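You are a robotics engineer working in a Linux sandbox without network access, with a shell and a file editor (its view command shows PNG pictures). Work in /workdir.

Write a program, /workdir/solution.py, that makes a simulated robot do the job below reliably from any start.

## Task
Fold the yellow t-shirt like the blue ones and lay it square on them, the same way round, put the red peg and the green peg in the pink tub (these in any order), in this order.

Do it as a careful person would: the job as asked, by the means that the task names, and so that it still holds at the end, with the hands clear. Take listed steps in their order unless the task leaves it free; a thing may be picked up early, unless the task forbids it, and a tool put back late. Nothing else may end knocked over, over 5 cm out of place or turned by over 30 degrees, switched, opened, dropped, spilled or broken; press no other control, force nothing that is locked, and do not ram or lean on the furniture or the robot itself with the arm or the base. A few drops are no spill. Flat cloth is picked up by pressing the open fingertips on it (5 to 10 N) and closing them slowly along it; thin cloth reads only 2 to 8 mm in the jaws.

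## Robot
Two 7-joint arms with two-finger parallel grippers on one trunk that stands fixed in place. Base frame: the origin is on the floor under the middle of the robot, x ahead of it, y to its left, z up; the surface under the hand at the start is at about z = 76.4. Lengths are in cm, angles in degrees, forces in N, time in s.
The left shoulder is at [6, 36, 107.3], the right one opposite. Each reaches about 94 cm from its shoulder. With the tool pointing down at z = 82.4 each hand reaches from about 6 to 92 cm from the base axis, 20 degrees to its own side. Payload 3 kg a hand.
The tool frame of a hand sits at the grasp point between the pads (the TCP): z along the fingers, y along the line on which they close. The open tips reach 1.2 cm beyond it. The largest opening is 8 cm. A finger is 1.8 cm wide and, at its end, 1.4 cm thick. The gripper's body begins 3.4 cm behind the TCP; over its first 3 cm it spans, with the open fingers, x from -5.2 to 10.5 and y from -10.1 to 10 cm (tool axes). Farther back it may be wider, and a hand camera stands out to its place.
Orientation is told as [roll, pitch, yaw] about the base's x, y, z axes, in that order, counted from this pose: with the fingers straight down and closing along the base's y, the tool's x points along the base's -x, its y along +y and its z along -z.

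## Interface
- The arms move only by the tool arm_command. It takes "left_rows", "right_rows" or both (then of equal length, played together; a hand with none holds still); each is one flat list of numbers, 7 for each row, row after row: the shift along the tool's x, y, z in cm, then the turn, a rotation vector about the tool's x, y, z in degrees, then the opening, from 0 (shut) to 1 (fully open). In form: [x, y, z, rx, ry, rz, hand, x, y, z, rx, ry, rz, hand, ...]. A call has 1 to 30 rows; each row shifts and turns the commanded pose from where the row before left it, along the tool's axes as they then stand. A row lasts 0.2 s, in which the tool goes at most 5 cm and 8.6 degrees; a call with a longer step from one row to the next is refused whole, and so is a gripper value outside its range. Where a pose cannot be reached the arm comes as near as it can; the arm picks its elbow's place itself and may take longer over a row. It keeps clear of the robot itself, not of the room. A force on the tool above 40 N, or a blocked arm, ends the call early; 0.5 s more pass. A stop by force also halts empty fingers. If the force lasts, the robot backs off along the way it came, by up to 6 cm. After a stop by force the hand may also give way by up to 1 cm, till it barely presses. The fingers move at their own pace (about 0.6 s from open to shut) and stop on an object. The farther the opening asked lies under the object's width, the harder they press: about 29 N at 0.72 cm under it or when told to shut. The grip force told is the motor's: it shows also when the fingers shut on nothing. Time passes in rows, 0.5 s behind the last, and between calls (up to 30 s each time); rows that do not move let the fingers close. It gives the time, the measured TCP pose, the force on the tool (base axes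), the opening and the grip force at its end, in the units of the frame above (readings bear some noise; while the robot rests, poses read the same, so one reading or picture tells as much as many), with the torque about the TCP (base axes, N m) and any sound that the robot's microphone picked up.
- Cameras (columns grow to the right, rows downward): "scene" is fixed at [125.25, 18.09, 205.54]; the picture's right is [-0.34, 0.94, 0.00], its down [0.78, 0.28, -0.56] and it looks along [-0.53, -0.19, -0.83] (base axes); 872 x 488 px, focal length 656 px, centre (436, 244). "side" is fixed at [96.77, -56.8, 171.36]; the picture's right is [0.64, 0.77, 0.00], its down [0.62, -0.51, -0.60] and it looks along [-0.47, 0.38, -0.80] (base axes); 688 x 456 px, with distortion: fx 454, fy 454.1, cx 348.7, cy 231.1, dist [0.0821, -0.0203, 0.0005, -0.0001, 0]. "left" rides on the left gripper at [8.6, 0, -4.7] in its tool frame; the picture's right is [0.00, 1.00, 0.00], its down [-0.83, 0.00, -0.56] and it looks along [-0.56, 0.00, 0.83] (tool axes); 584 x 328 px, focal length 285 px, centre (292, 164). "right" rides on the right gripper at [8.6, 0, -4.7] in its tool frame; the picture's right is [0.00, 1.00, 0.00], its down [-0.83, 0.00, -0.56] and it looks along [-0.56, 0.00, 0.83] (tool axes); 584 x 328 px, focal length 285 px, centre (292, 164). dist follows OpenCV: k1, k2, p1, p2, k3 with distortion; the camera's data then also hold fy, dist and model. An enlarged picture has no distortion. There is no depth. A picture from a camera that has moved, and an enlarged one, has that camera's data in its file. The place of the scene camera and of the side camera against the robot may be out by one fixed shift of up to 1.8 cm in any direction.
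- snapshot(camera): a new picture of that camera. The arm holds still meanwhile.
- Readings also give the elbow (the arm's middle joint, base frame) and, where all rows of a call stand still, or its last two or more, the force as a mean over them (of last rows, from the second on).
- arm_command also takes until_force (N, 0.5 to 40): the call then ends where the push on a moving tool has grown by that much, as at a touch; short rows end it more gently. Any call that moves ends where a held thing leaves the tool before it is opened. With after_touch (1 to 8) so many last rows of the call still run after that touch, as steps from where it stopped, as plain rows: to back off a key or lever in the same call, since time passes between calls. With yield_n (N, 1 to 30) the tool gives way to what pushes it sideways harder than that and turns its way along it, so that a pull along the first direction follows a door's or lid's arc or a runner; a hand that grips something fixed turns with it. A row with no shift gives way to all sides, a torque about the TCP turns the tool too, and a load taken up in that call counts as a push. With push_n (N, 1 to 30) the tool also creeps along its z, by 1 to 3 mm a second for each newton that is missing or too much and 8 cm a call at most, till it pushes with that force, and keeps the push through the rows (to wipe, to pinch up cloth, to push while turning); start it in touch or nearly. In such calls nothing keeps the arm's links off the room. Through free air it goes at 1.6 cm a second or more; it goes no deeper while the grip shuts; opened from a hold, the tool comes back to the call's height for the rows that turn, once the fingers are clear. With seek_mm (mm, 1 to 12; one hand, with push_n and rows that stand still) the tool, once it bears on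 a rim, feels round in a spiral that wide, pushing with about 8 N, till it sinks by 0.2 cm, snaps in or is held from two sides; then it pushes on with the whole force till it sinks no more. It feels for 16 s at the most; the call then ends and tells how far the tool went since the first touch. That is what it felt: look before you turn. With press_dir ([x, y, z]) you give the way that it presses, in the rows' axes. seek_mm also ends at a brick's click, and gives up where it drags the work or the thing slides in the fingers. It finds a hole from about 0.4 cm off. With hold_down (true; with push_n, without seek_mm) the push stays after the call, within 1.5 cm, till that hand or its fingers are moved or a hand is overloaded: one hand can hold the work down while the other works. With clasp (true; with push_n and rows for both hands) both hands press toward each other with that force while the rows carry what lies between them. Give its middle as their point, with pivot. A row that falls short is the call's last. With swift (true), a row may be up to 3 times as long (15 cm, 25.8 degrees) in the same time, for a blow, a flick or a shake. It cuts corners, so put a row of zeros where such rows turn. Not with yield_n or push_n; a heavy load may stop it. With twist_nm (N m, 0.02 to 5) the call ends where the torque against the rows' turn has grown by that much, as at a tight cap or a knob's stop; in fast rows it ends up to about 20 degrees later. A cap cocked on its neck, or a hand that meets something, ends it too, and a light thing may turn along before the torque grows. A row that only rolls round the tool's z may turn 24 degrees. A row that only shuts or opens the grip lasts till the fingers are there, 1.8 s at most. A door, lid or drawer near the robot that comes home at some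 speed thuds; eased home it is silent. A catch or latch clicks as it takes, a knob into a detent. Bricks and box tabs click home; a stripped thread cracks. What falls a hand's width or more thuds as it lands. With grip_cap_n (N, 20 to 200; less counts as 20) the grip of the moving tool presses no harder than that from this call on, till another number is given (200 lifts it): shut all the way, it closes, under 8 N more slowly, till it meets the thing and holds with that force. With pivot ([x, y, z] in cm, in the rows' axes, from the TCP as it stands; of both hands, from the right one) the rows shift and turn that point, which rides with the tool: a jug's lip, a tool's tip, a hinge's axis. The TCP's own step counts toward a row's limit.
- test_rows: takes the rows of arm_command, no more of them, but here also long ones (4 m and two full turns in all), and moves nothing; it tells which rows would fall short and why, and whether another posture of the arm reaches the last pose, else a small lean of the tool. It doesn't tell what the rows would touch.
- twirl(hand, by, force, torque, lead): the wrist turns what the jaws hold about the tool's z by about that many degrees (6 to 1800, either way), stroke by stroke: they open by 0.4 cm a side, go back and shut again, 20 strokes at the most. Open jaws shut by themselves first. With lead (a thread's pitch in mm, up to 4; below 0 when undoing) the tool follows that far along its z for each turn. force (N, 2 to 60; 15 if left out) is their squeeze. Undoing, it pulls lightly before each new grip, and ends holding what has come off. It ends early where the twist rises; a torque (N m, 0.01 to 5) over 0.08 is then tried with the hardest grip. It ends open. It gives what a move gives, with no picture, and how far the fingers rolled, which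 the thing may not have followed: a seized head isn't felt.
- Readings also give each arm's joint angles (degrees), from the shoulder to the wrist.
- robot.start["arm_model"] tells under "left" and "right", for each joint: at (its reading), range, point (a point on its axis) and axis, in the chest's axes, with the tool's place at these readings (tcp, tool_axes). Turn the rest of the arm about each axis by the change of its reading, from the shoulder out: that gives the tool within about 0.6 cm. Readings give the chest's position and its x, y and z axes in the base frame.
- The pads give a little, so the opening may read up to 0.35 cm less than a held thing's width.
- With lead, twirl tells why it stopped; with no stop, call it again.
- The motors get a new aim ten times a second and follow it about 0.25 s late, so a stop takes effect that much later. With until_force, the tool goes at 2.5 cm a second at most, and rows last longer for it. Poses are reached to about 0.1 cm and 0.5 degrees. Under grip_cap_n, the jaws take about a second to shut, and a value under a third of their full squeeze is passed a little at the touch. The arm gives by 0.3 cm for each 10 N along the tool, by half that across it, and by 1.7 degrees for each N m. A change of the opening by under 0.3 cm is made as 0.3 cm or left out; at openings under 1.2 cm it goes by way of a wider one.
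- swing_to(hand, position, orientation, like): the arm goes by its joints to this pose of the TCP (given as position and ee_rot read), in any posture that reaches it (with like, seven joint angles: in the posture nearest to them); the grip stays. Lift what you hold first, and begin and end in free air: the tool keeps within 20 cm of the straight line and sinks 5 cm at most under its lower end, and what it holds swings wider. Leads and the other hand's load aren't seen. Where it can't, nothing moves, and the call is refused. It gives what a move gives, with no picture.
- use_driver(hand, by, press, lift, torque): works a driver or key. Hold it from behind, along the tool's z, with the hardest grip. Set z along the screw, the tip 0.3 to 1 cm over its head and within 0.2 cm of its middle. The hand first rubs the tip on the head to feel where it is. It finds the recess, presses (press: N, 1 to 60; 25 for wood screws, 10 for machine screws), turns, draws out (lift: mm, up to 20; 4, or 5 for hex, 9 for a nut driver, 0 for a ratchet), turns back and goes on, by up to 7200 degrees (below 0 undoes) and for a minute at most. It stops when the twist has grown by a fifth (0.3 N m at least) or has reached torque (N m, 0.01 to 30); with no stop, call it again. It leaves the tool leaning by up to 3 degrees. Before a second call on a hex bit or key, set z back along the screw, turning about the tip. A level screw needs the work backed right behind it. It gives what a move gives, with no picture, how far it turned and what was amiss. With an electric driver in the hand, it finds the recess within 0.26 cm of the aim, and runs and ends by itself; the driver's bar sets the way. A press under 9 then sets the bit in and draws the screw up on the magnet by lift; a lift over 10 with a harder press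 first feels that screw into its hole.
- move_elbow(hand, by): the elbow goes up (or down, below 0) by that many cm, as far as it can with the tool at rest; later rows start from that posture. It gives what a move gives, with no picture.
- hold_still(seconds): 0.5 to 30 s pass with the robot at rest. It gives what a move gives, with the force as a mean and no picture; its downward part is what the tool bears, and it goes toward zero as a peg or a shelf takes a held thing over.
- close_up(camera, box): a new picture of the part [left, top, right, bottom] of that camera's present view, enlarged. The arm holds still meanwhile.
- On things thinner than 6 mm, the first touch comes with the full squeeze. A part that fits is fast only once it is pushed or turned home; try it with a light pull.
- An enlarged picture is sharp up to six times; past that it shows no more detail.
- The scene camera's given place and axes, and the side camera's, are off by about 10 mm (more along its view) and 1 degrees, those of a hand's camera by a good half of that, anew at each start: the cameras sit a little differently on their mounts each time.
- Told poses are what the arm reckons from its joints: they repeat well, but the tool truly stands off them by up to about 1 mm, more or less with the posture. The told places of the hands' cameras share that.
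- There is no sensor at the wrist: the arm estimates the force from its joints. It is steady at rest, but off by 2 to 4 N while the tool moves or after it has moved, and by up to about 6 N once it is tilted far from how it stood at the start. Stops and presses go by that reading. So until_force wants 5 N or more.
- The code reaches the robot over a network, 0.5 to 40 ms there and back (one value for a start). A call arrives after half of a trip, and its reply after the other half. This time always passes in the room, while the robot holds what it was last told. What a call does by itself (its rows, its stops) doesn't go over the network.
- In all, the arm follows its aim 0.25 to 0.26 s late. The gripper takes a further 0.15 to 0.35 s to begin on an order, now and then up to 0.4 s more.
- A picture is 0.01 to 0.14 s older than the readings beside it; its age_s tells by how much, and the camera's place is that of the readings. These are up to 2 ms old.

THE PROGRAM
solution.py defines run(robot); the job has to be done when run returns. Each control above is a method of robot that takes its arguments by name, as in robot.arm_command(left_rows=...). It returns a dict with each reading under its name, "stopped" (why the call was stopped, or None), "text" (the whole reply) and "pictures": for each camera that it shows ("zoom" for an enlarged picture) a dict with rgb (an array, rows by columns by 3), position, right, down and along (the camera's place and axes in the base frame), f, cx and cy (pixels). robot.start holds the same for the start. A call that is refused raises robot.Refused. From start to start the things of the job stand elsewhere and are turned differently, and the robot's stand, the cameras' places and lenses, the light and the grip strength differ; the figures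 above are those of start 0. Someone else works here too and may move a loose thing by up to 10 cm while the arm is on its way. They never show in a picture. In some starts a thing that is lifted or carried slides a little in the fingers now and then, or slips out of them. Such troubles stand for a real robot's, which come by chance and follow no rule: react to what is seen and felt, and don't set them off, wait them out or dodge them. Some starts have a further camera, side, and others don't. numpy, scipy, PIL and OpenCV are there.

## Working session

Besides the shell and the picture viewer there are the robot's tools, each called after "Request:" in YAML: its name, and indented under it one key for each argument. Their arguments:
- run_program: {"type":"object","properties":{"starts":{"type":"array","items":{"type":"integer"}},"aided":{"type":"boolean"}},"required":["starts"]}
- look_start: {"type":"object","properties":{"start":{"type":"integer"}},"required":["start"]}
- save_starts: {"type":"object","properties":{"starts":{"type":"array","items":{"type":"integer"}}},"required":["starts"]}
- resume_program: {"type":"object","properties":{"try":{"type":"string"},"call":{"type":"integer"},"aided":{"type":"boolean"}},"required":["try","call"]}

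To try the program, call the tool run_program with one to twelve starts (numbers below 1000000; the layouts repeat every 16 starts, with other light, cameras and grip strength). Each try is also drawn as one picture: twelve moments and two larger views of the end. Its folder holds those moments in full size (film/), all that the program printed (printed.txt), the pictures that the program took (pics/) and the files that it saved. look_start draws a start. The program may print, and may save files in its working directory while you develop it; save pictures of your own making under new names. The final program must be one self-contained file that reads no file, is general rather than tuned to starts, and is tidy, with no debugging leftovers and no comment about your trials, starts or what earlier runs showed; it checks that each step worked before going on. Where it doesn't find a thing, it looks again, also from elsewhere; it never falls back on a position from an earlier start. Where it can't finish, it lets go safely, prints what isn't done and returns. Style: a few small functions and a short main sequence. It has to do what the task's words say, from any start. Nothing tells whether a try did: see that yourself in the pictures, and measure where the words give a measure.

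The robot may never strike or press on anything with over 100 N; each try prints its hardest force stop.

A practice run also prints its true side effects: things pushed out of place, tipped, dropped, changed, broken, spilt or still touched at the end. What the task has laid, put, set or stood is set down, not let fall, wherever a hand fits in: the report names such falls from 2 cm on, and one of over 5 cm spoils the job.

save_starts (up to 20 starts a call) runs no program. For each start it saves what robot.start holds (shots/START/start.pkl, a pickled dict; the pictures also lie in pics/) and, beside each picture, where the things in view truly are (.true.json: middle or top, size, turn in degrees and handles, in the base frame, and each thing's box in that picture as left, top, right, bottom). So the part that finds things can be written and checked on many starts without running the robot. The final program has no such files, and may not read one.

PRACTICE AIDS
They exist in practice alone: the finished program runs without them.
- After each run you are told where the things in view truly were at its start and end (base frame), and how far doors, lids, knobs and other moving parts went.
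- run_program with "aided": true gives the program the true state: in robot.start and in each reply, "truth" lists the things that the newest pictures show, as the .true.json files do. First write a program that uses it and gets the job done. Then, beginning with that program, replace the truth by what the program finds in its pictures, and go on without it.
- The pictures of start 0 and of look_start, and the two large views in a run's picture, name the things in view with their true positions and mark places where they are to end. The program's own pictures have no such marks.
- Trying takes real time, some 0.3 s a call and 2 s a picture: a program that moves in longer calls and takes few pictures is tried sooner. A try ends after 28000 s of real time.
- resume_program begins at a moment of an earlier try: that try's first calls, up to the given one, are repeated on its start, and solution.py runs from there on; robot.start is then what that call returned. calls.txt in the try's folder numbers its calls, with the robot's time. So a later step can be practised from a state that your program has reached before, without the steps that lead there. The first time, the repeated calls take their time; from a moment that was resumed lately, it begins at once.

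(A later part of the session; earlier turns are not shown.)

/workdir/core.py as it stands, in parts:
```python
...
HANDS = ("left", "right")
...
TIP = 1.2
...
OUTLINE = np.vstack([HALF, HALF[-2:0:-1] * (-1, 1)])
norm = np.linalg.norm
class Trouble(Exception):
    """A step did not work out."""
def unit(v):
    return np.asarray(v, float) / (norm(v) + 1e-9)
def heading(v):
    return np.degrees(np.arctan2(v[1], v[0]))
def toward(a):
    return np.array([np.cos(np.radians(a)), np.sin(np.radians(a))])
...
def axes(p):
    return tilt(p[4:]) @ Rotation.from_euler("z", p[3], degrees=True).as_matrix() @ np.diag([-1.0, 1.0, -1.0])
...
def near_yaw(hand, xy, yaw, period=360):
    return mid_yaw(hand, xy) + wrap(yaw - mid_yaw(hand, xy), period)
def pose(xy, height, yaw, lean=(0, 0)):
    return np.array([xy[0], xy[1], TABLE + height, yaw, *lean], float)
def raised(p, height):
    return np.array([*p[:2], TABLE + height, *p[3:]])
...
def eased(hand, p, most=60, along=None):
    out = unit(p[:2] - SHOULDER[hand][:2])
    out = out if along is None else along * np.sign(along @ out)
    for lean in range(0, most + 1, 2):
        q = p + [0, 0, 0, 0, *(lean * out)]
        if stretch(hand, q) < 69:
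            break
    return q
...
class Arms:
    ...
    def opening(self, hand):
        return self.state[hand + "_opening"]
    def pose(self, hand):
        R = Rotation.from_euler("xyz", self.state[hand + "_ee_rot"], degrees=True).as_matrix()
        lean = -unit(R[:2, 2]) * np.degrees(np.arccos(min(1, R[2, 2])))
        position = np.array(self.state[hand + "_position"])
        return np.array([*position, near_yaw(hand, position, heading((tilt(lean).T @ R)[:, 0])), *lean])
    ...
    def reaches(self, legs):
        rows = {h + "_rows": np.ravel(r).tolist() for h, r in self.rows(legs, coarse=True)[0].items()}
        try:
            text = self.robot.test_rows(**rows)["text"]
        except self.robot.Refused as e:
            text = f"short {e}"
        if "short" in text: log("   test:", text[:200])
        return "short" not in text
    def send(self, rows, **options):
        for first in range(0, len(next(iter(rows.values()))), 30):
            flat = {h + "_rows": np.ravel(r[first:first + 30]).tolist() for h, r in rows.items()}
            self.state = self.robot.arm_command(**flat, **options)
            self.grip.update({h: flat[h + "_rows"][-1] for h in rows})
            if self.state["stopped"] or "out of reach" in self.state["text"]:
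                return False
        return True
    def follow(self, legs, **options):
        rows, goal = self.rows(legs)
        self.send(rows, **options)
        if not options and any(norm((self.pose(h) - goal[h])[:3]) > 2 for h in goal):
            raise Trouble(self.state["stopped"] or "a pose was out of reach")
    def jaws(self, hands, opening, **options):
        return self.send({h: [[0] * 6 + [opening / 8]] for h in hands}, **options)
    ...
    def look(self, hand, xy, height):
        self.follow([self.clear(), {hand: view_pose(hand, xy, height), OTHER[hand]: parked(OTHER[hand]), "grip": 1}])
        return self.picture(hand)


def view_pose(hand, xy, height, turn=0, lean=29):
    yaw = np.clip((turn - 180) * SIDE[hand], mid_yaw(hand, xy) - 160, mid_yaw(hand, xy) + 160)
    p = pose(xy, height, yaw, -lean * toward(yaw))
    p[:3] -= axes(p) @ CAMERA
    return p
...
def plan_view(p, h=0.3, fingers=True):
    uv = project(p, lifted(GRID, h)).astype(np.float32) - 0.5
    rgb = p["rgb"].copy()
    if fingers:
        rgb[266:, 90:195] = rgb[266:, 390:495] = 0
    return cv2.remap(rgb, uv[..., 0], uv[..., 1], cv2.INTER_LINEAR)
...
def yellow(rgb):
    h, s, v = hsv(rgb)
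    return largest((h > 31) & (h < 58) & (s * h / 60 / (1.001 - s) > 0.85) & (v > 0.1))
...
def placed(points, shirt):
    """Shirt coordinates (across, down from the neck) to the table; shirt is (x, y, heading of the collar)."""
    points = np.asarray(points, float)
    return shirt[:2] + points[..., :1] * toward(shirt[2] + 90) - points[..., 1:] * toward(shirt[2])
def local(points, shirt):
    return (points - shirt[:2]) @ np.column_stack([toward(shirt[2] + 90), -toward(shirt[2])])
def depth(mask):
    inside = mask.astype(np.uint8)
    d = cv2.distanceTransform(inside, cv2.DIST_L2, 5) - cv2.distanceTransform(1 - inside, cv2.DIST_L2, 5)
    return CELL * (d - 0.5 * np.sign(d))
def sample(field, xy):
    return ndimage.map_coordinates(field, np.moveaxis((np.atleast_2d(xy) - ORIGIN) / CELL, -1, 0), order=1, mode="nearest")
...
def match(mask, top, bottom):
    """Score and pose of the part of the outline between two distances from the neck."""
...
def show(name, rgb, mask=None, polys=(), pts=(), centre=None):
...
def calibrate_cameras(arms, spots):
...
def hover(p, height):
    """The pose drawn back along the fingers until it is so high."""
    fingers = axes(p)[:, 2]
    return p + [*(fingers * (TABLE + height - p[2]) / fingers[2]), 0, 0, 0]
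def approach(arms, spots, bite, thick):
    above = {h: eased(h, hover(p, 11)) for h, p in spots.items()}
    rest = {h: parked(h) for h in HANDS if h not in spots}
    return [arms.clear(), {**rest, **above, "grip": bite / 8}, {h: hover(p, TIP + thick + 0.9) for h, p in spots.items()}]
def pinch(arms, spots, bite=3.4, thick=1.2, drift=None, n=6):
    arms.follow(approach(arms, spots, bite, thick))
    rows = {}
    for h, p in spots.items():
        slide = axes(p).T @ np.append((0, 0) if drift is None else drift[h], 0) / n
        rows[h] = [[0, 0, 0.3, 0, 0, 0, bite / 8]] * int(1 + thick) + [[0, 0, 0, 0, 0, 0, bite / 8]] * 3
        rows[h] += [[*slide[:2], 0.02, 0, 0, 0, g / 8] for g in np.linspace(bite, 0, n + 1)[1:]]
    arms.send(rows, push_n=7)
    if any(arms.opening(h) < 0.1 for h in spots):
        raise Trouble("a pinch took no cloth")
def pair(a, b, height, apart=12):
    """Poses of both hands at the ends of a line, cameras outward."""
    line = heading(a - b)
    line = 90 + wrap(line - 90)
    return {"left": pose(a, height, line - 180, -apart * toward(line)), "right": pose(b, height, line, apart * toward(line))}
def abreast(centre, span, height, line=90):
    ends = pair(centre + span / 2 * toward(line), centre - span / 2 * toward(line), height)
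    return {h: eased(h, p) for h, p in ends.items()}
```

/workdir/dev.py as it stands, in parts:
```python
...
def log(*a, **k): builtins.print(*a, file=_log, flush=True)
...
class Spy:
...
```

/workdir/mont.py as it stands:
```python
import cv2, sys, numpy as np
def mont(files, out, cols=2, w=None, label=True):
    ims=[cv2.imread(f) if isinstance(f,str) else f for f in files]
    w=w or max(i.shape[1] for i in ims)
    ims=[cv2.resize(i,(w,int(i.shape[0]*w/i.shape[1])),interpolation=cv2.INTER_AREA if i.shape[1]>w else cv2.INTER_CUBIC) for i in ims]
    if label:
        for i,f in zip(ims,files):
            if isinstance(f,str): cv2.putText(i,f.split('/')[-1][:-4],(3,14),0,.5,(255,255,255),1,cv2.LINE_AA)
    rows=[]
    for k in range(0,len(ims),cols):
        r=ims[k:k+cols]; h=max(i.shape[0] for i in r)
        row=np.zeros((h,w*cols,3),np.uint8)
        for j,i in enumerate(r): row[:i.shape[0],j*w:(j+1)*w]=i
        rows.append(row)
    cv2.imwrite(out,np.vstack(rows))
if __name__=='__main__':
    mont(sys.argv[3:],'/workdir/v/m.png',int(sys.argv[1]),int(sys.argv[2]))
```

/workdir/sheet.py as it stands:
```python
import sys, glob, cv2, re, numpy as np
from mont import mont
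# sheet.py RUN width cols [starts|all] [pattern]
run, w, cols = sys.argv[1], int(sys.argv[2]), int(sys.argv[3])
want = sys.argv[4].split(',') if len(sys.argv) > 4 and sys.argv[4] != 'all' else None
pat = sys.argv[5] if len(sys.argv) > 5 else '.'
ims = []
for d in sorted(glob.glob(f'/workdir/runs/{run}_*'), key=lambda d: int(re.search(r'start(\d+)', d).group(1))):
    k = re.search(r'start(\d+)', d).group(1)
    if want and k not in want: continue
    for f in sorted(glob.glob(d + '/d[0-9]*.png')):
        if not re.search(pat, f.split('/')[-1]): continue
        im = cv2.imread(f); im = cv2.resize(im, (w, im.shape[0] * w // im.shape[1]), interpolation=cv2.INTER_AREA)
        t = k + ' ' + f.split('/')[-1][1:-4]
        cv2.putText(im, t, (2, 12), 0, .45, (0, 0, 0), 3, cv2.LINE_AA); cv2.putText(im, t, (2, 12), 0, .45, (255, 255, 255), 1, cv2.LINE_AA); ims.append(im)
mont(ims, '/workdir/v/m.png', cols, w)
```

Request:
resume_program:
  try: "005_start3"
  call: 36
  aided: true

```text
start 3: the program ran to its end; ended at 114 s after 22 calls; force stops 0; side effects: none; picture: runs/008_start3/film.png
truly, at the start (base frame, cm): yellow t-shirt middle [46.5, -57.2, 78.6], its own corners (two of the hem, then the upper outer ends) [[41.5, -59.7, 76.7], [46.9, -56.6, 76.6], [49.9, -63.3, 76.5], [41.8, -45.9, 76.6]], the middle of its top edge [51.0, -53.6, 76.6], 22% lying open; red peg middle [70.5, 26.5, 78.0], turned 0.0 degrees; pink tub top [70.5, 36.0, 77.6], turned -90.0 degrees; green peg middle [70.5, 21.5, 78.0], turned 0.0 degrees; folded blue t-shirt middle [49.6, 30.5, 80.3], turned -89.0 degrees; folded blue t-shirt middle [49.5, 29.7, 78.2], turned -91.0 degrees; washing board middle [57.0, 30.0, 76.8], turned -90.0 degrees; right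 tool box catch middle [73.8, -42.7, 89.6], turned to 0.0 degrees (shut 0.0, open 100.0); peg tub middle [70.5, 36.0, 79.2], turned -90.0 degrees
truly, at the end (base frame, cm): yellow t-shirt middle [56.6, -11.6, 77.2], its own corners (two of the hem, then the upper outer ends) [[35.7, 4.0, 76.6], [35.1, -25.9, 76.6], [64.7, -28.9, 76.5], [65.1, 6.2, 76.5]], the middle of its top edge [68.7, -11.2, 76.9], 81% lying open; red peg middle [70.5, 26.5, 78.0], turned 0.0 degrees; pink tub top [70.5, 36.0, 77.6], turned -90.0 degrees; green peg middle [70.5, 21.5, 78.0], turned 0.0 degrees; folded blue t-shirt middle [49.6, 30.5, 80.3], turned -89.0 degrees; folded blue t-shirt middle [49.5, 29.7, 78.2], turned -91.0 degrees; washing board middle [57.0, 30.0, 76.8], turned -90.0 degrees
truly, parts that move: right tool box catch turns from 0 (shut) to 100 (open) degrees: 0 at the start, 0 to 0 on the way, 0 at the end; tool box lid turns from 0 (shut) to 105 (open) degrees: -0 at the start, -0 to -0 on the way, -0 at the end; left tool box catch turns from 0 (shut) to 100 (open) degrees: 0 at the start, 0 to 0 on the way, 0 at the end
```

```bash
cd /workdir; cut -c1-260 runs/008*/log.txt | grep -v snapshot; python3 sheet.py 008 400 5; cp v/m.png v/a.png; python3 mont.py 3 666 runs/008*/pics/*scene.png; python3 mont.py 1 2000 v/a.png v/m.png
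```

```text
#1 t=80.1 real 6 l25: [ 44.7  61.5 128.1] [  -0.   29. -175.] F1.2 o8.01 r25: [ 58.9 -30.  128.2] [  -0.   29. -180.] F-1.1 o8.01  
#4 t=81.8 real 10 l6: [ 44.7  59.9 100.1] [   0.   30. -159.] F2.7 o8.01 r6: [ 58.5 -28.2 100.1] [  0.  30. 160.] F1.2 o8.01  
#7 t=84.8 real 14 l8: [51.4 65.6 97.2] [  -0.    4. -110.] F1.2 o8.01 r8: [ 65.4 -33.5  97. ] [  0.   4. 110.] F-0.3 o8.01  
#10 t=87.3 real 18 l9: [ 53.6  57.6 100. ] [  0.  30. -50.] F0.2 o8.01 r9: [ 67.7 -25.7 100. ] [-0. 30. 50.] F1.3 o8.01  
calib [-0.04, -0.45, -0.67, 0.28, 0.19, -0.17] 205 3.2260445854622475 0.2959823946796263
calib [0.34, -0.2, 0.73, 0.12, -0.15, 0.24] 295 1.6969293806188546 0.23359565200485122
#13 t=92.5 real 26 l20: [ 38.   42.  112.5] [  0.  -0. -70.] F0.0 o8.01 r20: [ 49.9 -11.2 124.2] [ -0.  29. 180.] F0.3 o8.01  
0.8606963753700256 [ 79.  -12.4 357.7]
#15 t=96.7 real 34 l16: [41.1  2.3 78.9] [ -0. -12. -92.] F1.1 o3.36 r16: [ 40.4 -23.9  79. ] [ -0. -12.  88.] F-0.5 o3.42  
#16 t=101.7 real 65 l10: [41.2  2.  78.1] [  0. -12. -92.] F7.7 o0.36 r10: [ 40.5 -23.6  78. ] [ -0. -12.  88.] F5.9 o0.27 {'push_n': 7} 
#17 t=105.5 real 90 l16: [ 74.1   2.  119.2] [  9. -16. -91.] F-0.1 o0.36 r16: [ 74.  -23.6 119. ] [ -0. -12.  90.] F1.2 o0.27  
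#19 t=109.1 real 114 l15: [38.   1.6 79. ] [  0. -12. -90.] F2.5 o0.36 r15: [ 37.8 -23.8  79.2] [  0. -12.  90.] F0.2 o0.27  
#20 t=110.2 real 120 l1: [37.9  1.6 79. ] [  0. -12. -90.] F1.2 o3.45 r1: [ 37.8 -23.8  79.2] [  0. -12.  90.] F0.7 o3.36  
#21 t=114.1 real 124 l16: [ 38.2  42.1 112.3] [ -0.  -0. -70.] F0.4 o8.01 r16: [ 49.8 -11.2 124.2] [  0.  29. 180.] F0.9 o7.98  
0.7161095142364502 [ 76.7 -11.9  -0.6]
```

View /workdir/v/m.png

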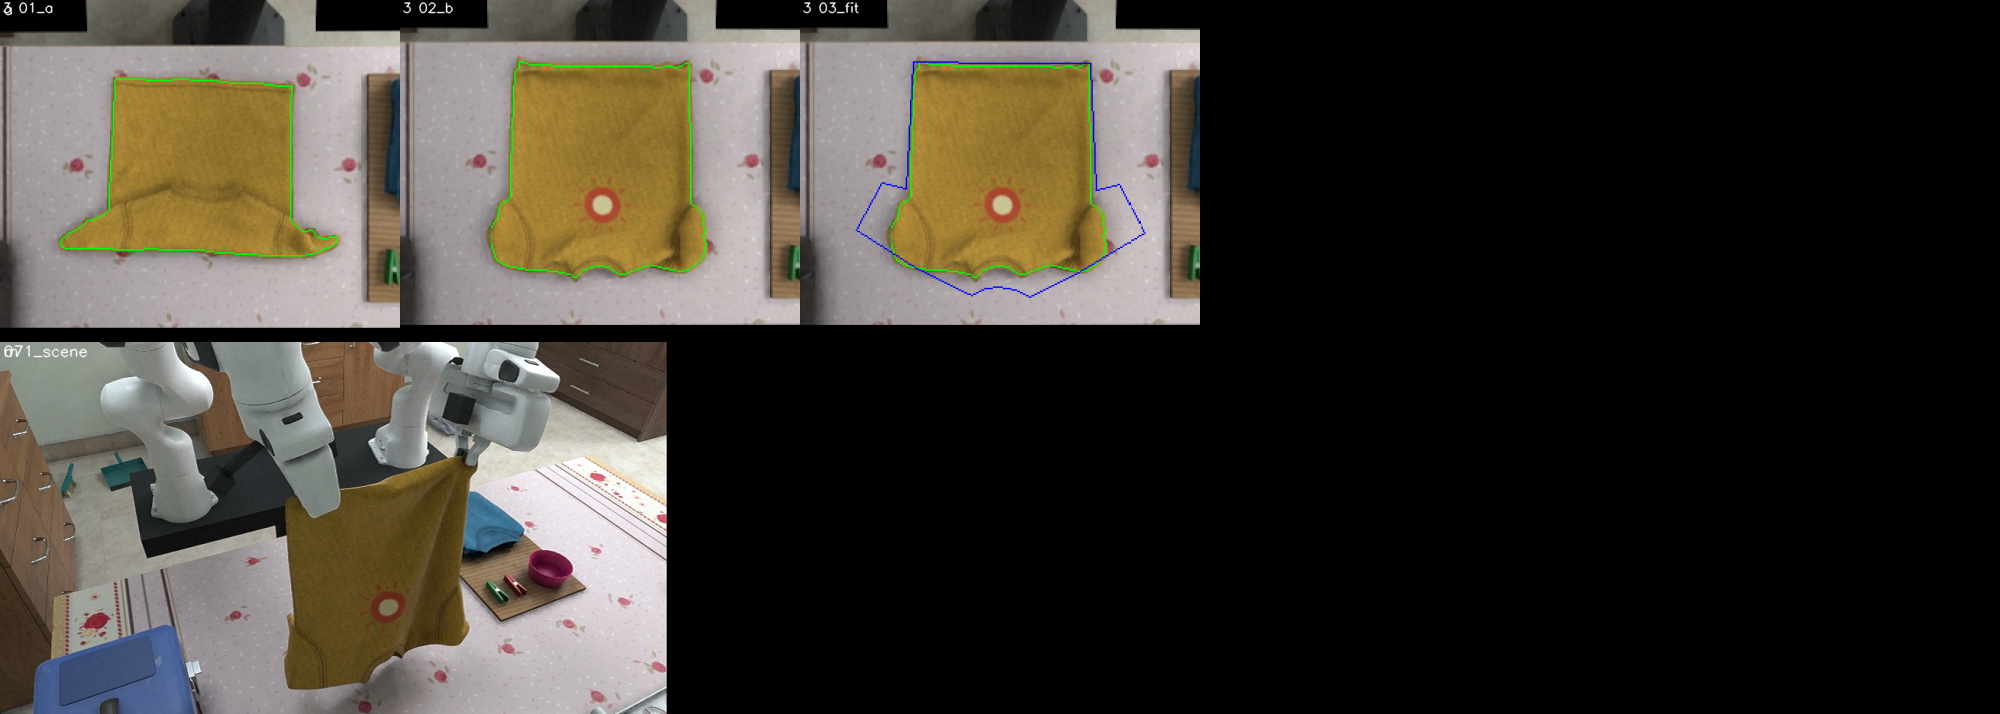

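```bash
cd /workdir; cat > solution.py <<'EOF'
import sys; sys.path.insert(0, '/workdir')
from core import *
import dev
def see(arms, c, name, h=58):
    rgb = plan_view(arms.look('right', c, h)); m = yellow(rgb); show(name, rgb, m); return rgb, m
def fold(arms, hand, a, b, across, thick=.4, bite=3.0):
    d = unit(b - a); L = norm(b - a)
    yaw = near_yaw(hand, a, heading(d) + 90, 180) if across else near_yaw(hand, a, heading(d) + 180)
    pinch(arms, {hand: pose(a, 1.5, yaw)}, bite, thick, {hand: d * bite / 2} if across else None)
    a = arms.pose(hand)[:2]; L = norm(b - a); lean = 22 if across else 35
    arms.follow([{hand: pose(a + f * (b - a), 1.5 + hh, yaw, -lean * min(1, 1.5 * f) * d), 'step': 2.5} for f, hh in ((.15, .25 * L), (.5, .42 * L), (.85, .25 * L + .5), (1, 1.6))])
    arms.robot.snapshot(camera='scene')
    arms.jaws([hand], 3)
def run(robot):
    robot = dev.Spy(robot); arms = Arms(robot); c = np.array([47., -39])
    calibrate_cameras(arms, {'right': np.array([68., -42]), 'left': np.array([50., 36])})
    rgb, m = see(arms, c, 'a')
    s, shirt = match(m, -3, 12); log(s, shirt)
    P = sorted(placed([(-12.5, 6.4), (12.5, 6.4)], shirt), key=lambda p: -p[1]); span = norm(P[0] - P[1])
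    for al, ar in ((12, 0), (12, -12), (0, -12), (0, -20), (18, -20)):
        spots = {'left': pair(*P, 1.5, al)['left'], 'right': pair(*P, 1.5, ar)['right']}
        if arms.reaches(approach(arms, spots, 3.4, .4)): break
    log(al, ar)
    pinch(arms, spots, thick=.4)
    arms.follow([{h: raised(arms.pose(h), 20) for h in HANDS}, abreast(np.array([42., -39]), span, 42), abreast(np.array([30., -39]), span, 40)])
    robot.snapshot(camera='scene')
    arms.follow([abreast(np.array([32., -39]), span, 33), {**abreast(np.array([64., -39]), span, 3), 'step': 4}])
    arms.jaws(HANDS, 3.4)
    rgb, m = see(arms, c, 'b')
    s, shirt = match(m, -3, 44); log(s, shirt); show('fit', rgb, m, [placed(OUTLINE, shirt)])
    if s < .75: return
    side = np.sign(toward(shirt[2] + 90)[1])
    r, l = np.array([-side, 1]), np.array([side, 1])
    fold(arms, 'right', placed(r * (20, 15), shirt), placed(r * (1, 15), shirt) * 1, True)
    see(arms, c, 'sleeve_r')
    fold(arms, 'right', placed(l * (14.2, 38), shirt), placed(l * (3, 38), shirt), False)
    see(arms, c, 'hem_l')
EOF
```

```text
(no output)
```

Request:
resume_program:
  try: "005_start7"
  call: 36
  aided: true

```text
start 7: the program ran to its end; ended at 119 s after 24 calls; force stops 0; side effects: none; picture: runs/009_start7/film.png
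truly, at the start (base frame, cm): yellow t-shirt middle [40.6, -86.6, 78.6], its own corners (two of the hem, then the upper outer ends) [[35.1, -87.7, 76.7], [41.2, -86.2, 76.6], [42.3, -93.4, 76.5], [39.2, -74.4, 76.6]], the middle of its top edge [45.9, -84.3, 76.6], 22% lying open; red peg middle [60.5, -3.5, 78.0], turned 0.0 degrees; pink tub top [60.5, 6.0, 77.6], turned -90.0 degrees; green peg middle [62.7, -11.1, 78.0], turned 56.0 degrees; folded blue t-shirt middle [39.6, 0.5, 80.3], turned -89.0 degrees; folded blue t-shirt middle [39.5, -0.3, 78.2], turned -91.0 degrees; washing board middle [47.0, 0.0, 76.8], turned -90.0 degrees; peg tub middle [60.5, 6.0, 79.2], turned -90.0 degrees; right tool box catch middle [63.8, -72.7, 89.6], turned to 0.0 degrees (shut 0.0, open 100.0)
truly, at the end (base frame, cm): yellow t-shirt middle [50.3, -39.7, 77.3], its own corners (two of the hem, then the upper outer ends) [[32.3, -25.5, 77.0], [35.9, -49.0, 76.6], [56.9, -57.8, 76.9], [57.0, -20.3, 76.5]], the middle of its top edge [64.3, -39.2, 78.4], 76% lying open; red peg middle [60.5, -3.5, 78.0], turned 0.0 degrees; pink tub top [60.5, 6.0, 77.6], turned -90.0 degrees; green peg middle [62.7, -11.1, 78.0], turned 56.0 degrees
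truly, parts that move: right tool box catch turns from 0 (shut) to 100 (open) degrees: 0 at the start, 0 to 0 on the way, 0 at the end; tool box lid turns from 0 (shut) to 105 (open) degrees: -0 at the start, -0 to -0 on the way, -0 at the end; left tool box catch turns from 0 (shut) to 100 (open) degrees: 0 at the start, 0 to 0 on the way, 0 at the end; spray bottle trigger turns from 0 (shut) to 20 (open) degrees: -0 at the start, -0 to -0 on the way, -0 at the end
```

```bash
cd /workdir; cut -c1-260 runs/009*/log.txt | grep -v snapshot; python3 sheet.py 009 400 5; cp v/m.png v/a.png; python3 mont.py 3 666 runs/009*/pics/*scene.png; python3 mont.py 1 2000 v/a.png v/m.png
```

```text
#1 t=80.6 real 6 l25: [ 44.9  35.9 128.3] [ -0.  29. 180.] F-0.1 o8.0 r25: [ 62.8 -42.  128.2] [  0.  29. 180.] F-0.7 o8.0  
#4 t=82.6 real 10 l6: [ 44.7  34.1 100. ] [   0.   30. -160.] F0.3 o8.0 r6: [ 62.5 -40.   99.9] [ -0.  30. 160.] F0.9 o8.0  
#7 t=85.0 real 15 l8: [51.4 39.7 97.1] [  -0.    4. -110.] F0.3 o8.0 r8: [ 69.3 -45.6  97.2] [  0.   4. 110.] F2.0 o8.0  
#10 t=87.5 real 19 l9: [ 53.6  31.7 100. ] [  0.  30. -50.] F-0.9 o8.0 r9: [ 71.7 -37.6 100.1] [-0. 30. 50.] F1.9 o8.0  
calib [-0.02, 0.67, 0.09, -0.61, 0.12, -0.01] 256 5.227618943437115 0.2107668640391296
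calib [0.38, -0.47, 0.71, -0.26, -0.12, -0.37] 302 1.6760309034921121 0.22207320313373202
#13 t=92.9 real 27 l20: [ 38.1  42.1 112.4] [  0.   0. -70.] F1.7 o8.0 r20: [ 41.9 -39.  126.1] [   0.   29. -180.] F0.3 o8.0  
0.9033976793289185 [ 36.8 -26.5 128.1]
   test: right hand would fall short: row 4, 5 (row 4: joint 2, 4 at its end (1 is at the shoulder); short by 3.9 cm and 13.0 degrees; another posture of the arm reaches the last pose)
12 -12
#17 t=99.7 real 45 l22: [ 50.5 -23.9  79.2] [   0.  -12. -142.] F0.8 o3.35 r22: [ 30.9 -39.   79. ] [ 0. 12. 38.] F4.4 o3.37  
#18 t=103.8 real 76 l10: [ 50.4 -24.2  78.1] [   0.  -12. -142.] F7.1 o0.21 r10: [ 30.8 -39.1  78. ] [ 0. 12. 38.] F10.8 o0.29 {'push_n': 7} 
#19 t=108.1 real 105 l15: [ 30.1 -26.4 116. ] [ -0. -12. -90.] F0.6 o0.2 r15: [ 30.1 -51.5 116.3] [  0. -12.  90.] F1.0 o0.26  
#21 t=112.1 real 136 l13: [ 63.9 -26.6  79.3] [ 14. -26. -93.] F0.8 o0.2 r13: [ 64.  -51.4  79.5] [ -0. -12.  90.] F0.7 o0.27  
#22 t=114.2 real 147 l1: [ 63.9 -26.5  79.4] [ 15. -26. -93.] F1.3 o3.41 r1: [ 64.  -51.3  79.4] [ -0. -12.  90.] F1.2 o3.37  
#23 t=119.3 real 161 l19: [ 38.4  42.2 112.2] [ -0.  -0. -70.] F-0.2 o8.0 r19: [ 41.9 -38.9 126.2] [   0.   29. -180.] F2.8 o7.98  
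0.5843725800514221 [ 69.8 -37.2   4.5]
```

View /workdir/v/m.png

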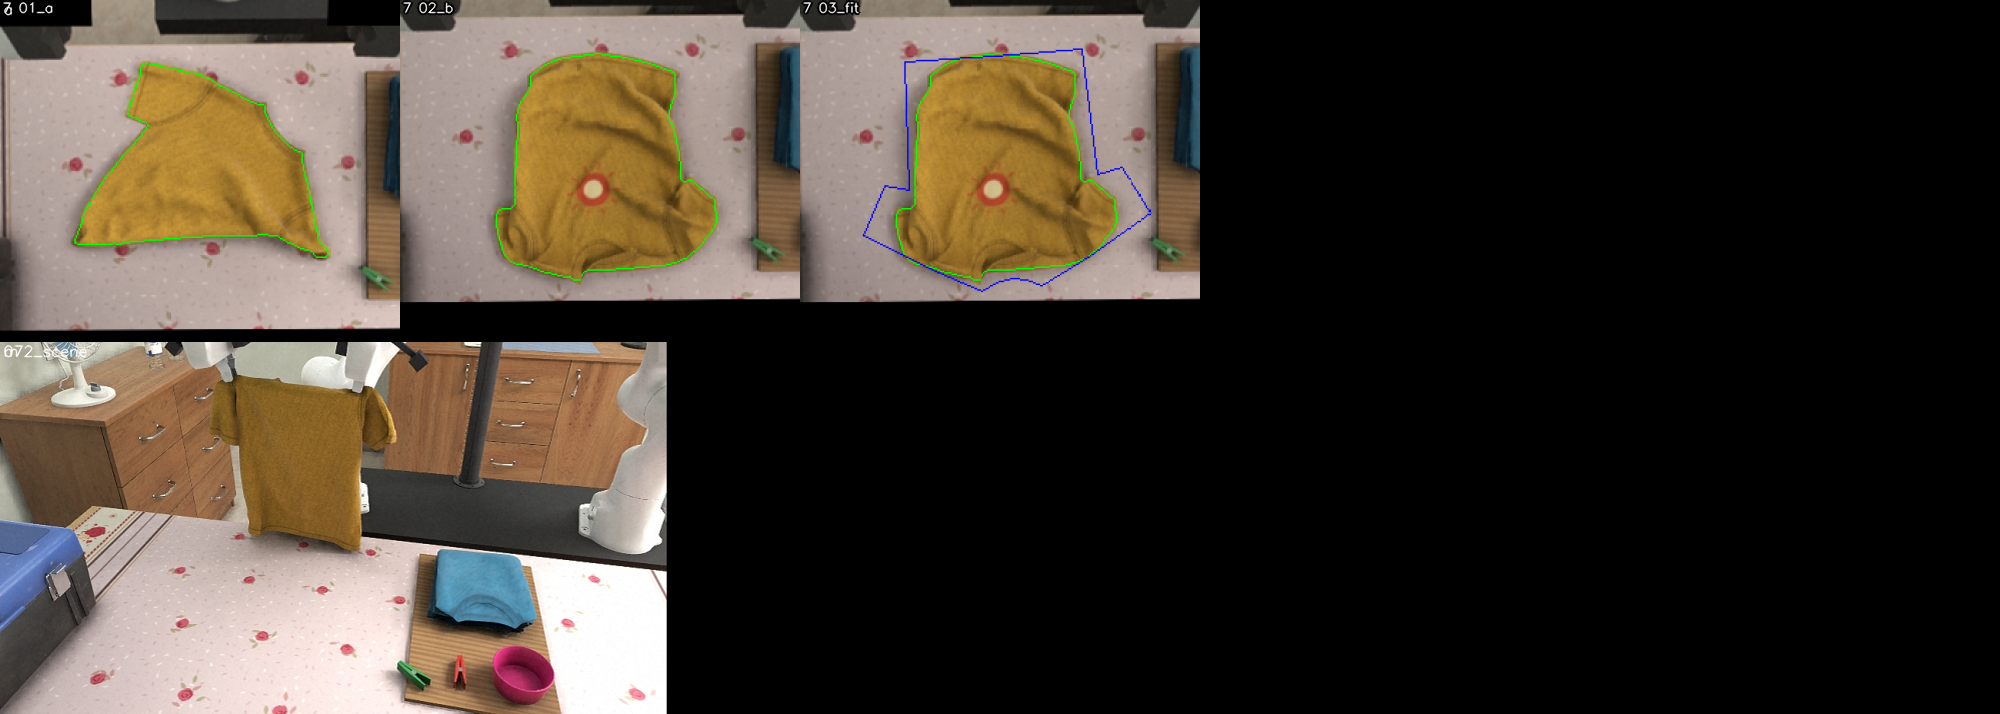

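```bash
cd /workdir; cat > exp.py <<'EOF'
from core import *
def see(arms, c, name, h=58):
    rgb = plan_view(arms.look('right', c, h)); m = yellow(rgb); show(name, rgb, m); return rgb, m
def fold(arms, hand, a, b, across, thick=.4, bite=3.0):
    d = unit(b - a); L = norm(b - a)
    yaw = near_yaw(hand, a, heading(d) + 90, 180) if across else near_yaw(hand, a, heading(d) + 180)
    pinch(arms, {hand: pose(a, 1.5, yaw)}, bite, thick, {hand: d * bite / 2} if across else None)
    a = arms.pose(hand)[:2]; L = norm(b - a); lean = 22 if across else 35
    arms.follow([{hand: pose(a + f * (b - a), 1.5 + hh, yaw, -lean * min(1, 1.5 * f) * d), 'step': 2.5} for f, hh in ((.15, .25 * L), (.5, .42 * L), (.85, .25 * L + .5), (1, 1.6))])
    arms.robot.snapshot(camera='scene')
    arms.jaws([hand], 3)
def upper(m, shirt, U):
    f = depth(m); out = []
    for u in (-U, U):
        line = placed([(u, v) for v in np.arange(-3, 25, .25)], shirt)
        out.append(line[np.argmax(sample(f, line) > 2.3)])
    return sorted(out, key=lambda p: -p[1])
def hold(arms, P):
    for al, ar in ((10, 10), (10, 0), (12, -12), (0, -12), (0, -20), (18, -20)):
        spots = {'left': pair(*P, 1.5, al)['left'], 'right': pair(*P, 1.5, ar)['right']}
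        spots = {h: eased(h, p, 12, toward(p[3])) for h, p in spots.items()}
        if arms.reaches(approach(arms, spots, 3.4, .4)): break
    pinch(arms, spots, thick=.4)
def lay(arms, span, L, x0, x1, y, flap):
    s = np.sign(x1 - x0); A = lambda x, h, step=4.8: {**abreast(np.array([x, y]), span, h), 'step': step}
    arms.follow([{h: eased(h, raised(arms.pose(h), 20)) for h in HANDS}, A((x0 + x1) / 2, L + 5), A(x0, L + 4, 3)])
    arms.robot.snapshot(camera='scene')
    if flap: legs = [A(x0 + s * (L - flap + 4), flap + 2, 4), A(x1, flap + 1, 3), A(x1 - s * (flap - 2), 2.6, 2), A(x1, 2.4, 2)]
    else: legs = [A(x0 + s * (L + 1), 4, 4), A(x1, 2.6, 3)]
    arms.follow(legs)
    arms.robot.snapshot(camera='scene')
    arms.jaws(HANDS, 3.4)
EOF
cat > solution.py <<'EOF'
import sys; sys.path.insert(0, '/workdir')
from exp import *
import dev
def run(robot):
    robot = dev.Spy(robot); arms = Arms(robot); c = np.array([47., -39])
    arms.mount = {'right': np.array([-0.02, 0.67, 0.09, -0.61, 0.12, -0.01]), 'left': np.array([0.38, -0.47, 0.71, -0.26, -0.12, -0.37])}
    arms.follow([{'right': view_pose('right', np.array([60., -42]), 55)}])
    rgb, m = see(arms, c, 'a')
    s, shirt = match(m, -3, 12); log(s, shirt)
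    for U in (18, 15.5):
        P = upper(m, shirt, U); v = local(np.array(P), shirt)[:, 1].mean()
        hold(arms, P); lay(arms, norm(P[0] - P[1]) + 1.5, 41 - v, 70, 31, -42 if U > 17 else -40.5, v)
        rgb, m = see(arms, c, f'U{U}')
        s, shirt = match(m, -3, 44); log(s, shirt); show('fit', rgb, m, [placed(OUTLINE, shirt)])
        if s > .85: break
    if s < .7: return
    side = np.sign(toward(shirt[2] + 90)[1])
    r, l = np.array([-side, 1]), np.array([side, 1])
    fold(arms, 'right', placed(r * (20, 15), shirt), placed(r * (1, 15), shirt) * 1, True)
    see(arms, c, 'sleeve_r')
    fold(arms, 'right', placed(l * (14.2, 38), shirt), placed(l * (3, 38), shirt), False)
    see(arms, c, 'hem_l')
EOF
cat > rep.sh <<'EOF'
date; cut -c1-${2:-200} runs/$1*/log.txt | grep -v snapshot; python3 sheet.py $1 400 5; cp v/m.png v/a.png; python3 mont.py 4 500 runs/$1*/pics/*scene.png; python3 mont.py 1 2000 v/a.png v/m.png
EOF
```

```text
(no output)
```

Request:
resume_program:
  try: "005_start7"
  call: 36
  aided: true

```text
start 7: the program crashed; ended at 92 s after 8 calls; force stops 0; side effects: washing board is still touched; child tee is still touched; picture: runs/010_start7/film.png
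truly, at the start (base frame, cm): yellow t-shirt middle [40.6, -86.6, 78.6], its own corners (two of the hem, then the upper outer ends) [[35.1, -87.7, 76.7], [41.2, -86.2, 76.6], [42.3, -93.4, 76.5], [39.2, -74.4, 76.6]], the middle of its top edge [45.9, -84.3, 76.6], 22% lying open; red peg middle [60.5, -3.5, 78.0], turned 0.0 degrees; pink tub top [60.5, 6.0, 77.6], turned -90.0 degrees; green peg middle [62.7, -11.1, 78.0], turned 56.0 degrees; folded blue t-shirt middle [39.6, 0.5, 80.3], turned -89.0 degrees; folded blue t-shirt middle [39.5, -0.3, 78.2], turned -91.0 degrees; washing board middle [47.0, 0.0, 76.8], turned -90.0 degrees; peg tub middle [60.5, 6.0, 79.2], turned -90.0 degrees; right tool box catch middle [63.8, -72.7, 89.6], turned to 0.0 degrees (shut 0.0, open 100.0)
truly, at the end (base frame, cm): yellow t-shirt middle [45.4, -40.8, 77.4], its own corners (two of the hem, then the upper outer ends) [[42.8, -46.7, 78.2], [51.6, -61.1, 76.6], [25.1, -50.0, 77.2], [59.8, -19.8, 77.4]], the middle of its top edge [37.5, -27.2, 76.7], 62% lying open; red peg middle [60.7, -3.7, 78.0], turned 0.0 degrees; pink tub top [60.7, 5.8, 77.6], turned -90.0 degrees; green peg middle [62.9, -11.3, 78.0], turned 56.0 degrees; washing board middle [47.2, -0.2, 76.8], turned -90.0 degrees; folded blue t-shirt middle [39.7, -0.6, 78.2], turned -91.0 degrees; folded blue t-shirt middle [39.8, 0.3, 80.3], turned -89.0 degrees; peg tub middle [60.7, 5.8, 79.2], turned -90.0 degrees
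truly, parts that move: right tool box catch turns from 0 (shut) to 100 (open) degrees: 0 at the start, 0 to 0 on the way, 0 at the end
Traceback (most recent call last):
  File "solution.py", line 12, in run
    hold(arms, P); lay(arms, norm(P[0] - P[1]) + 1.5, 41 - v, 70, 31, -42 if U > 17 else -40.5, v)
    ~~~~^^^^^^^^^
  File "/workdir/exp.py", line 23, in hold
    pinch(arms, spots, thick=.4)
    ~~~~~^^^^^^^^^^^^^^^^^^^^^^^
  File "/workdir/core.py", line 268, in pinch
    raise Trouble("a pinch took no cloth")
core.Trouble: a pinch took no cloth
```

```bash
cd /workdir; sh rep.sh 010
```

```text
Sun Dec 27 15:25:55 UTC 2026
#1 t=80.6 real 6 r25: [ 54.7 -42.  123.2] [  0.  29. 180.] F-0.2 o8.0  
#2 t=83.1 real 10 l10: [ 38.   42.  112.3] [ -0.  -0. -70.] F-0.5 o8.0 r10: [ 41.7 -39.  126.1] [  0.  29. 180.] F-0.5 o8.0  
0.9070619940757751 [ 36.8 -26.4 128. ]
   test: right hand would fall short: row 4, 5 (row 4: joint 2, 4 at its end (1 is at the shoulder); short by 7.6 cm and 23.0 degrees; another posture of the arm reaches the last pose)
   test: right hand would fall short: row 4, 5 (row 4: joint 2, 4 at its end (1 is at the shoulder); short by 6.5 cm and 20.0 degrees; another posture of the arm reaches the last pose)
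#7 t=88.3 real 22 l20: [ 49.6 -12.6  78.8] [  -0.  -12. -122.] F1.3 o3.35 r20: [ 29.  -45.1  79. ] [ 0. 12. 58.] F1.1 o3.37  
#8 t=91.7 real 45 l10: [ 49.5 -12.7  78.6] [  -0.  -12. -122.] F7.4 o0.0 r10: [ 28.8 -45.3  78. ] [ 0. 12. 58.] F5.5 o0.0 {'push_n': 7} [ WARN:0@0.011] global loadsave.cpp:275 findDecoder imread_('runs/010*/pics/*scene.png'): can't open/read file: check file path/integrity
Traceback (most recent call last):
  File "/workdir/mont.py", line 17, in <module>
    mont(sys.argv[3:],'/workdir/v/m.png',int(sys.argv[1]),int(sys.argv[2]))
    ~~~~^^^^^^^^^^^^^^^^^^^^^^^^^^^^^^^^^^^^^^^^^^^^^^^^^^^^^^^^^^^^^^^^^^^
  File "/workdir/mont.py", line 5, in mont
    ims=[cv2.resize(i,(w,int(i.shape[0]*w/i.shape[1])),interpolation=cv2.INTER_AREA if i.shape[1]>w else cv2.INTER_CUBIC) for i in ims]
                             ^^^^^^^
AttributeError: 'NoneType' object has no attribute 'shape'
```

View /workdir/v/m.png

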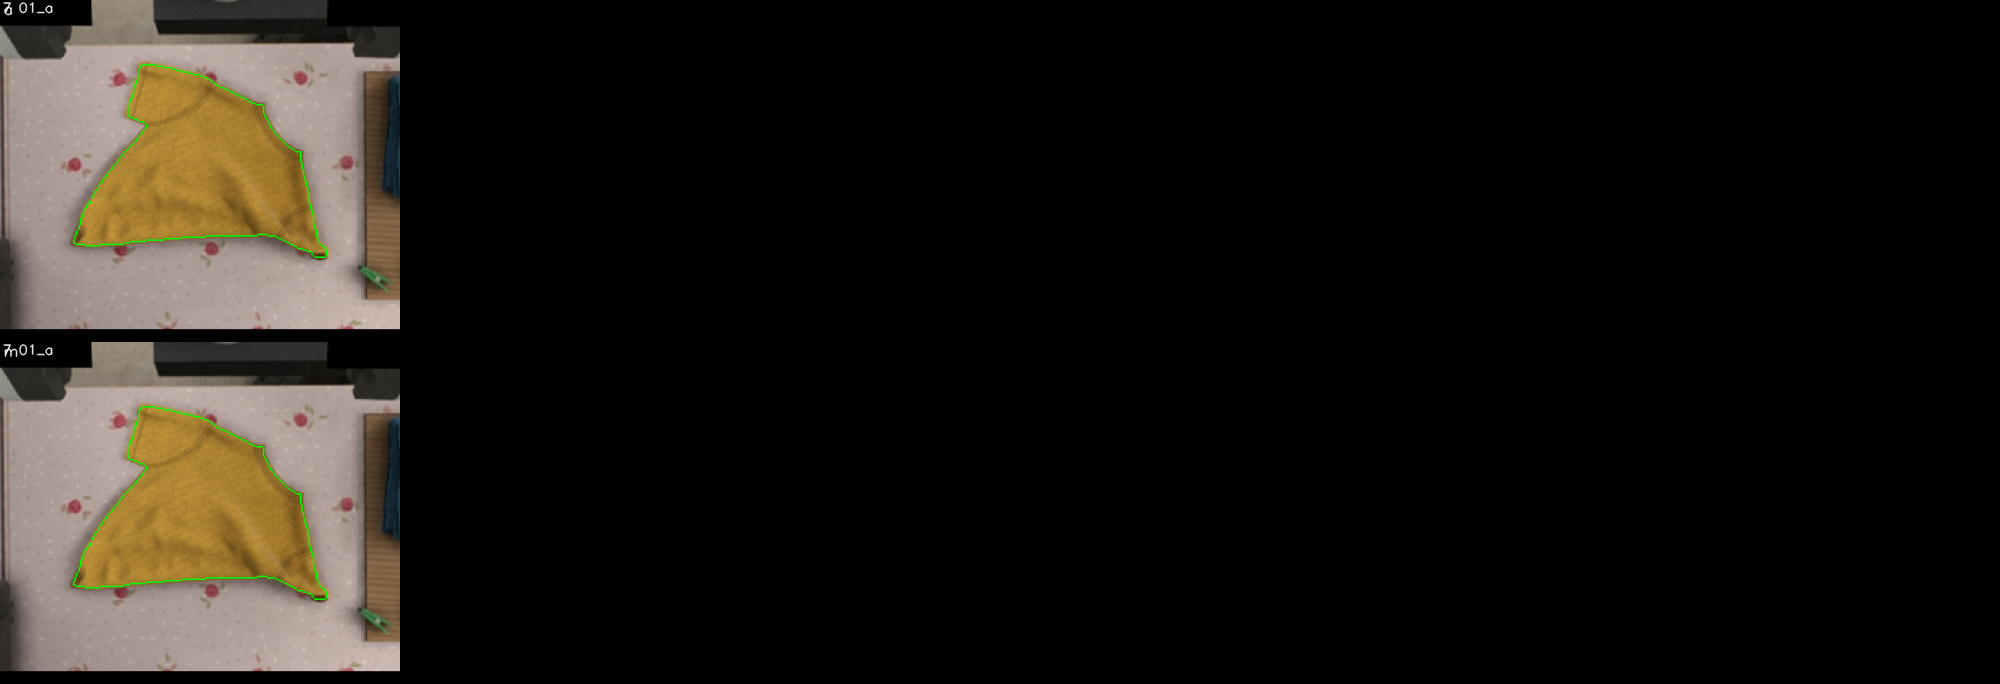

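```bash
cd /workdir; python3 - <<'EOF'
s = open('core.py').read()
a = s.index('def pinch('); b = s.index('def pair(')
s = s[:a] + '''def pinch(arms, spots, bite=3.4, thick=1.2, drift=None, n=7):
    arms.follow(approach(arms, spots, bite, thick))
    for attempt in range(3):
        rows = {}
        for h, p in spots.items():
            slide = axes(p).T @ np.append((0, 0) if drift is None else drift[h], 0) / n
            rows[h] = [[0, 0, 0.3, 0, 0, 0, bite / 8]] * int(2 + thick) + [[0, 0, 0, 0, 0, 0, bite / 8]] * 5
            rows[h] += [[*slide[:2], 0.02, 0, 0, 0, g / 8] for g in np.linspace(bite, 0, n + 1)[1:]]
        arms.send(rows, push_n=8)
        spots = {h: p for h, p in spots.items() if arms.opening(h) < 0.1}
        if not spots:
            return
        log("   PINCH MISSED", list(spots))
        bite, n = bite + 1, n + 4
        arms.follow([{h: hover(p, TIP + thick + 0.9) for h, p in spots.items()}, {**{h: hover(p, TIP + thick + 0.9) for h, p in spots.items()}, "grip": bite / 8}])
    raise Trouble("a pinch took no cloth")
def inset(field, start, way, deep=2.9):
    """The point so far inside the first edge met from start."""
    line = start + np.arange(0, 30, 0.2)[:, None] * way
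    inside = sample(field, line)
    if inside.max() < 0.8:
        return None
    first = np.argmax(inside > 0)
    part = inside[first:first + int(deep / 0.2) + 1]
    return line[first + np.argmax(part + 0.02 * np.arange(len(part)))]
''' + s[b:]
open('core.py', 'w').write(s)
s = open('exp.py').read()
a = s.index('def upper('); b = s.index('def hold(')
s = s[:a] + '''def upper(m, shirt, U):
    return sorted([inset(depth(m), placed((u, -3), shirt), -toward(shirt[2]), 3.2) for u in (-U, U)], key=lambda p: -p[1])
''' + s[b:]
open('exp.py', 'w').write(s)
EOF
```

```text
(no output)
```

Request:
resume_program:
  try: "005_start7"
  call: 36
  aided: true

```text
start 7: the program ran to its end; ended at 149 s after 25 calls; force stops 0; side effects: none; picture: runs/011_start7/film.png
truly, at the start (base frame, cm): yellow t-shirt middle [40.6, -86.6, 78.6], its own corners (two of the hem, then the upper outer ends) [[35.1, -87.7, 76.7], [41.2, -86.2, 76.6], [42.3, -93.4, 76.5], [39.2, -74.4, 76.6]], the middle of its top edge [45.9, -84.3, 76.6], 22% lying open; red peg middle [60.5, -3.5, 78.0], turned 0.0 degrees; pink tub top [60.5, 6.0, 77.6], turned -90.0 degrees; green peg middle [62.7, -11.1, 78.0], turned 56.0 degrees; folded blue t-shirt middle [39.6, 0.5, 80.3], turned -89.0 degrees; folded blue t-shirt middle [39.5, -0.3, 78.2], turned -91.0 degrees; washing board middle [47.0, 0.0, 76.8], turned -90.0 degrees; peg tub middle [60.5, 6.0, 79.2], turned -90.0 degrees; right tool box catch middle [63.8, -72.7, 89.6], turned to 0.0 degrees (shut 0.0, open 100.0)
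truly, at the end (base frame, cm): yellow t-shirt middle [31.6, -38.2, 77.4], its own corners (two of the hem, then the upper outer ends) [[40.1, -21.9, 76.6], [43.8, -51.5, 76.6], [31.1, -62.1, 77.1], [29.9, -15.8, 76.7]], the middle of its top edge [26.2, -38.6, 77.5], 45% lying open; red peg middle [60.5, -3.5, 78.0], turned 0.0 degrees; pink tub top [60.5, 6.0, 77.6], turned -90.0 degrees; green peg middle [62.7, -11.1, 78.0], turned 56.0 degrees
truly, parts that move: right tool box catch turns from 0 (shut) to 100 (open) degrees: 0 at the start, 0 to 0 on the way, 0 at the end; spray bottle trigger turns from 0 (shut) to 20 (open) degrees: -0 at the start, -0 to -0 on the way, -0 at the end; left tool box catch turns from 0 (shut) to 100 (open) degrees: 0 at the start, 0 to 0 on the way, 0 at the end; tool box lid turns from 0 (shut) to 105 (open) degrees: -0 at the start, -0 to -0 on the way, -0 at the end
```

```bash
cd /workdir; sh rep.sh 011
```

```text
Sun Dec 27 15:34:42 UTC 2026
#1 t=80.6 real 5 r25: [ 54.7 -42.  123.2] [  0.  29. 180.] F-0.2 o8.0  
#2 t=83.1 real 8 l10: [ 38.   42.  112.3] [ -0.  -0. -70.] F-0.5 o8.0 r10: [ 41.7 -39.  126.1] [  0.  29. 180.] F-0.5 o8.0  
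0.9070619940757751 [ 36.8 -26.4 128. ]
   test: right hand would fall short: row 4, 5 (row 4: joint 2, 4 at its end (1 is at the shoulder); short by 11.4 cm and 39.0 degrees; another posture of the arm reaches the last pose)
   test: right hand would fall short: row 4, 5 (row 4: joint 2, 4 at its end (1 is at the shoulder); short by 6.5 cm and 22.0 degrees; another posture of the arm reaches the last pose)
#7 t=88.7 real 19 l22: [ 56.8 -21.7  78.7] [  -0.  -12. -139.] F-0.4 o3.35 r22: [ 29.1 -45.2  79. ] [ 0. 12. 40.] F1.5 o3.37  
#8 t=97.5 real 76 l14: [ 56.8 -22.   78. ] [   0.  -12. -139.] F6.5 o0.74 r14: [ 28.9 -45.4  78. ] [ 0. 12. 40.] F8.8 o0.36 {'push_n': 8} 
#9 t=102.2 real 109 l18: [ 70.1 -23.2 111.4] [ 26. -32. -98.] F0.2 o0.68 r18: [ 70.3 -60.5 111.9] [  0. -12.  90.] F1.2 o0.36  
#11 t=107.8 real 150 l25: [ 31.  -23.3  78.8] [  0. -12. -90.] F0.4 o0.68 r25: [ 31.  -60.8  78.8] [  0. -12.  90.] F1.9 o0.36  
#13 t=109.0 real 161 l1: [ 30.9 -23.3  78.8] [  0. -12. -90.] F0.3 o3.37 r1: [ 30.9 -60.8  78.8] [  0. -12.  90.] F2.1 o3.35  
#14 t=113.4 real 172 l18: [ 37.7  42.1 112.1] [ -0.  -0. -70.] F-0.5 o8.0 r18: [ 41.9 -39.1 126.1] [   0.   29. -180.] F1.9 o7.93  
0.5905912518501282 [ 18.2 -46.4 189. ]
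#17 t=118.3 real 184 l19: [ 31.8 -28.3  78.7] [  0. -10. -93.] F1.0 o3.35 r19: [ 29.8 -60.3  78.8] [  0. -10.  86.] F1.2 o3.41  
#18 t=128.8 real 291 l14: [ 32.1 -28.5  78.3] [  1. -10. -93.] F8.0 o0.77 r14: [ 29.9 -60.2  78.1] [ -0. -10.  86.] F8.3 o0.72 {'push_n': 8} 
#19 t=132.9 real 334 l17: [ 70.1 -23.9 108. ] [ 24. -32. -97.] F0.1 o0.72 r17: [ 70.2 -56.9 108.3] [  0. -12.  90.] F-0.5 o0.69  
#21 t=139.2 real 399 l28: [ 31.1 -23.9  78.8] [  1. -12. -90.] F3.6 o0.72 r28: [ 31.  -57.3  78.8] [ -0. -12.  90.] F0.3 o0.69  
#23 t=144.8 real 436 l1: [ 31.1 -23.9  78.6] [  1. -12. -90.] F-0.6 o3.42 r1: [ 31.  -57.3  78.8] [ -0. -12.  90.] F0.0 o3.39  
#24 t=148.9 real 446 l18: [ 38.2  41.9 112.5] [ -0.   0. -70.] F-1.8 o7.96 r18: [ 41.9 -39.1 126.1] [ -0.  29. 180.] F0.6 o8.0  
0.3477414548397064 [  2.  -40.6 185.1]
```

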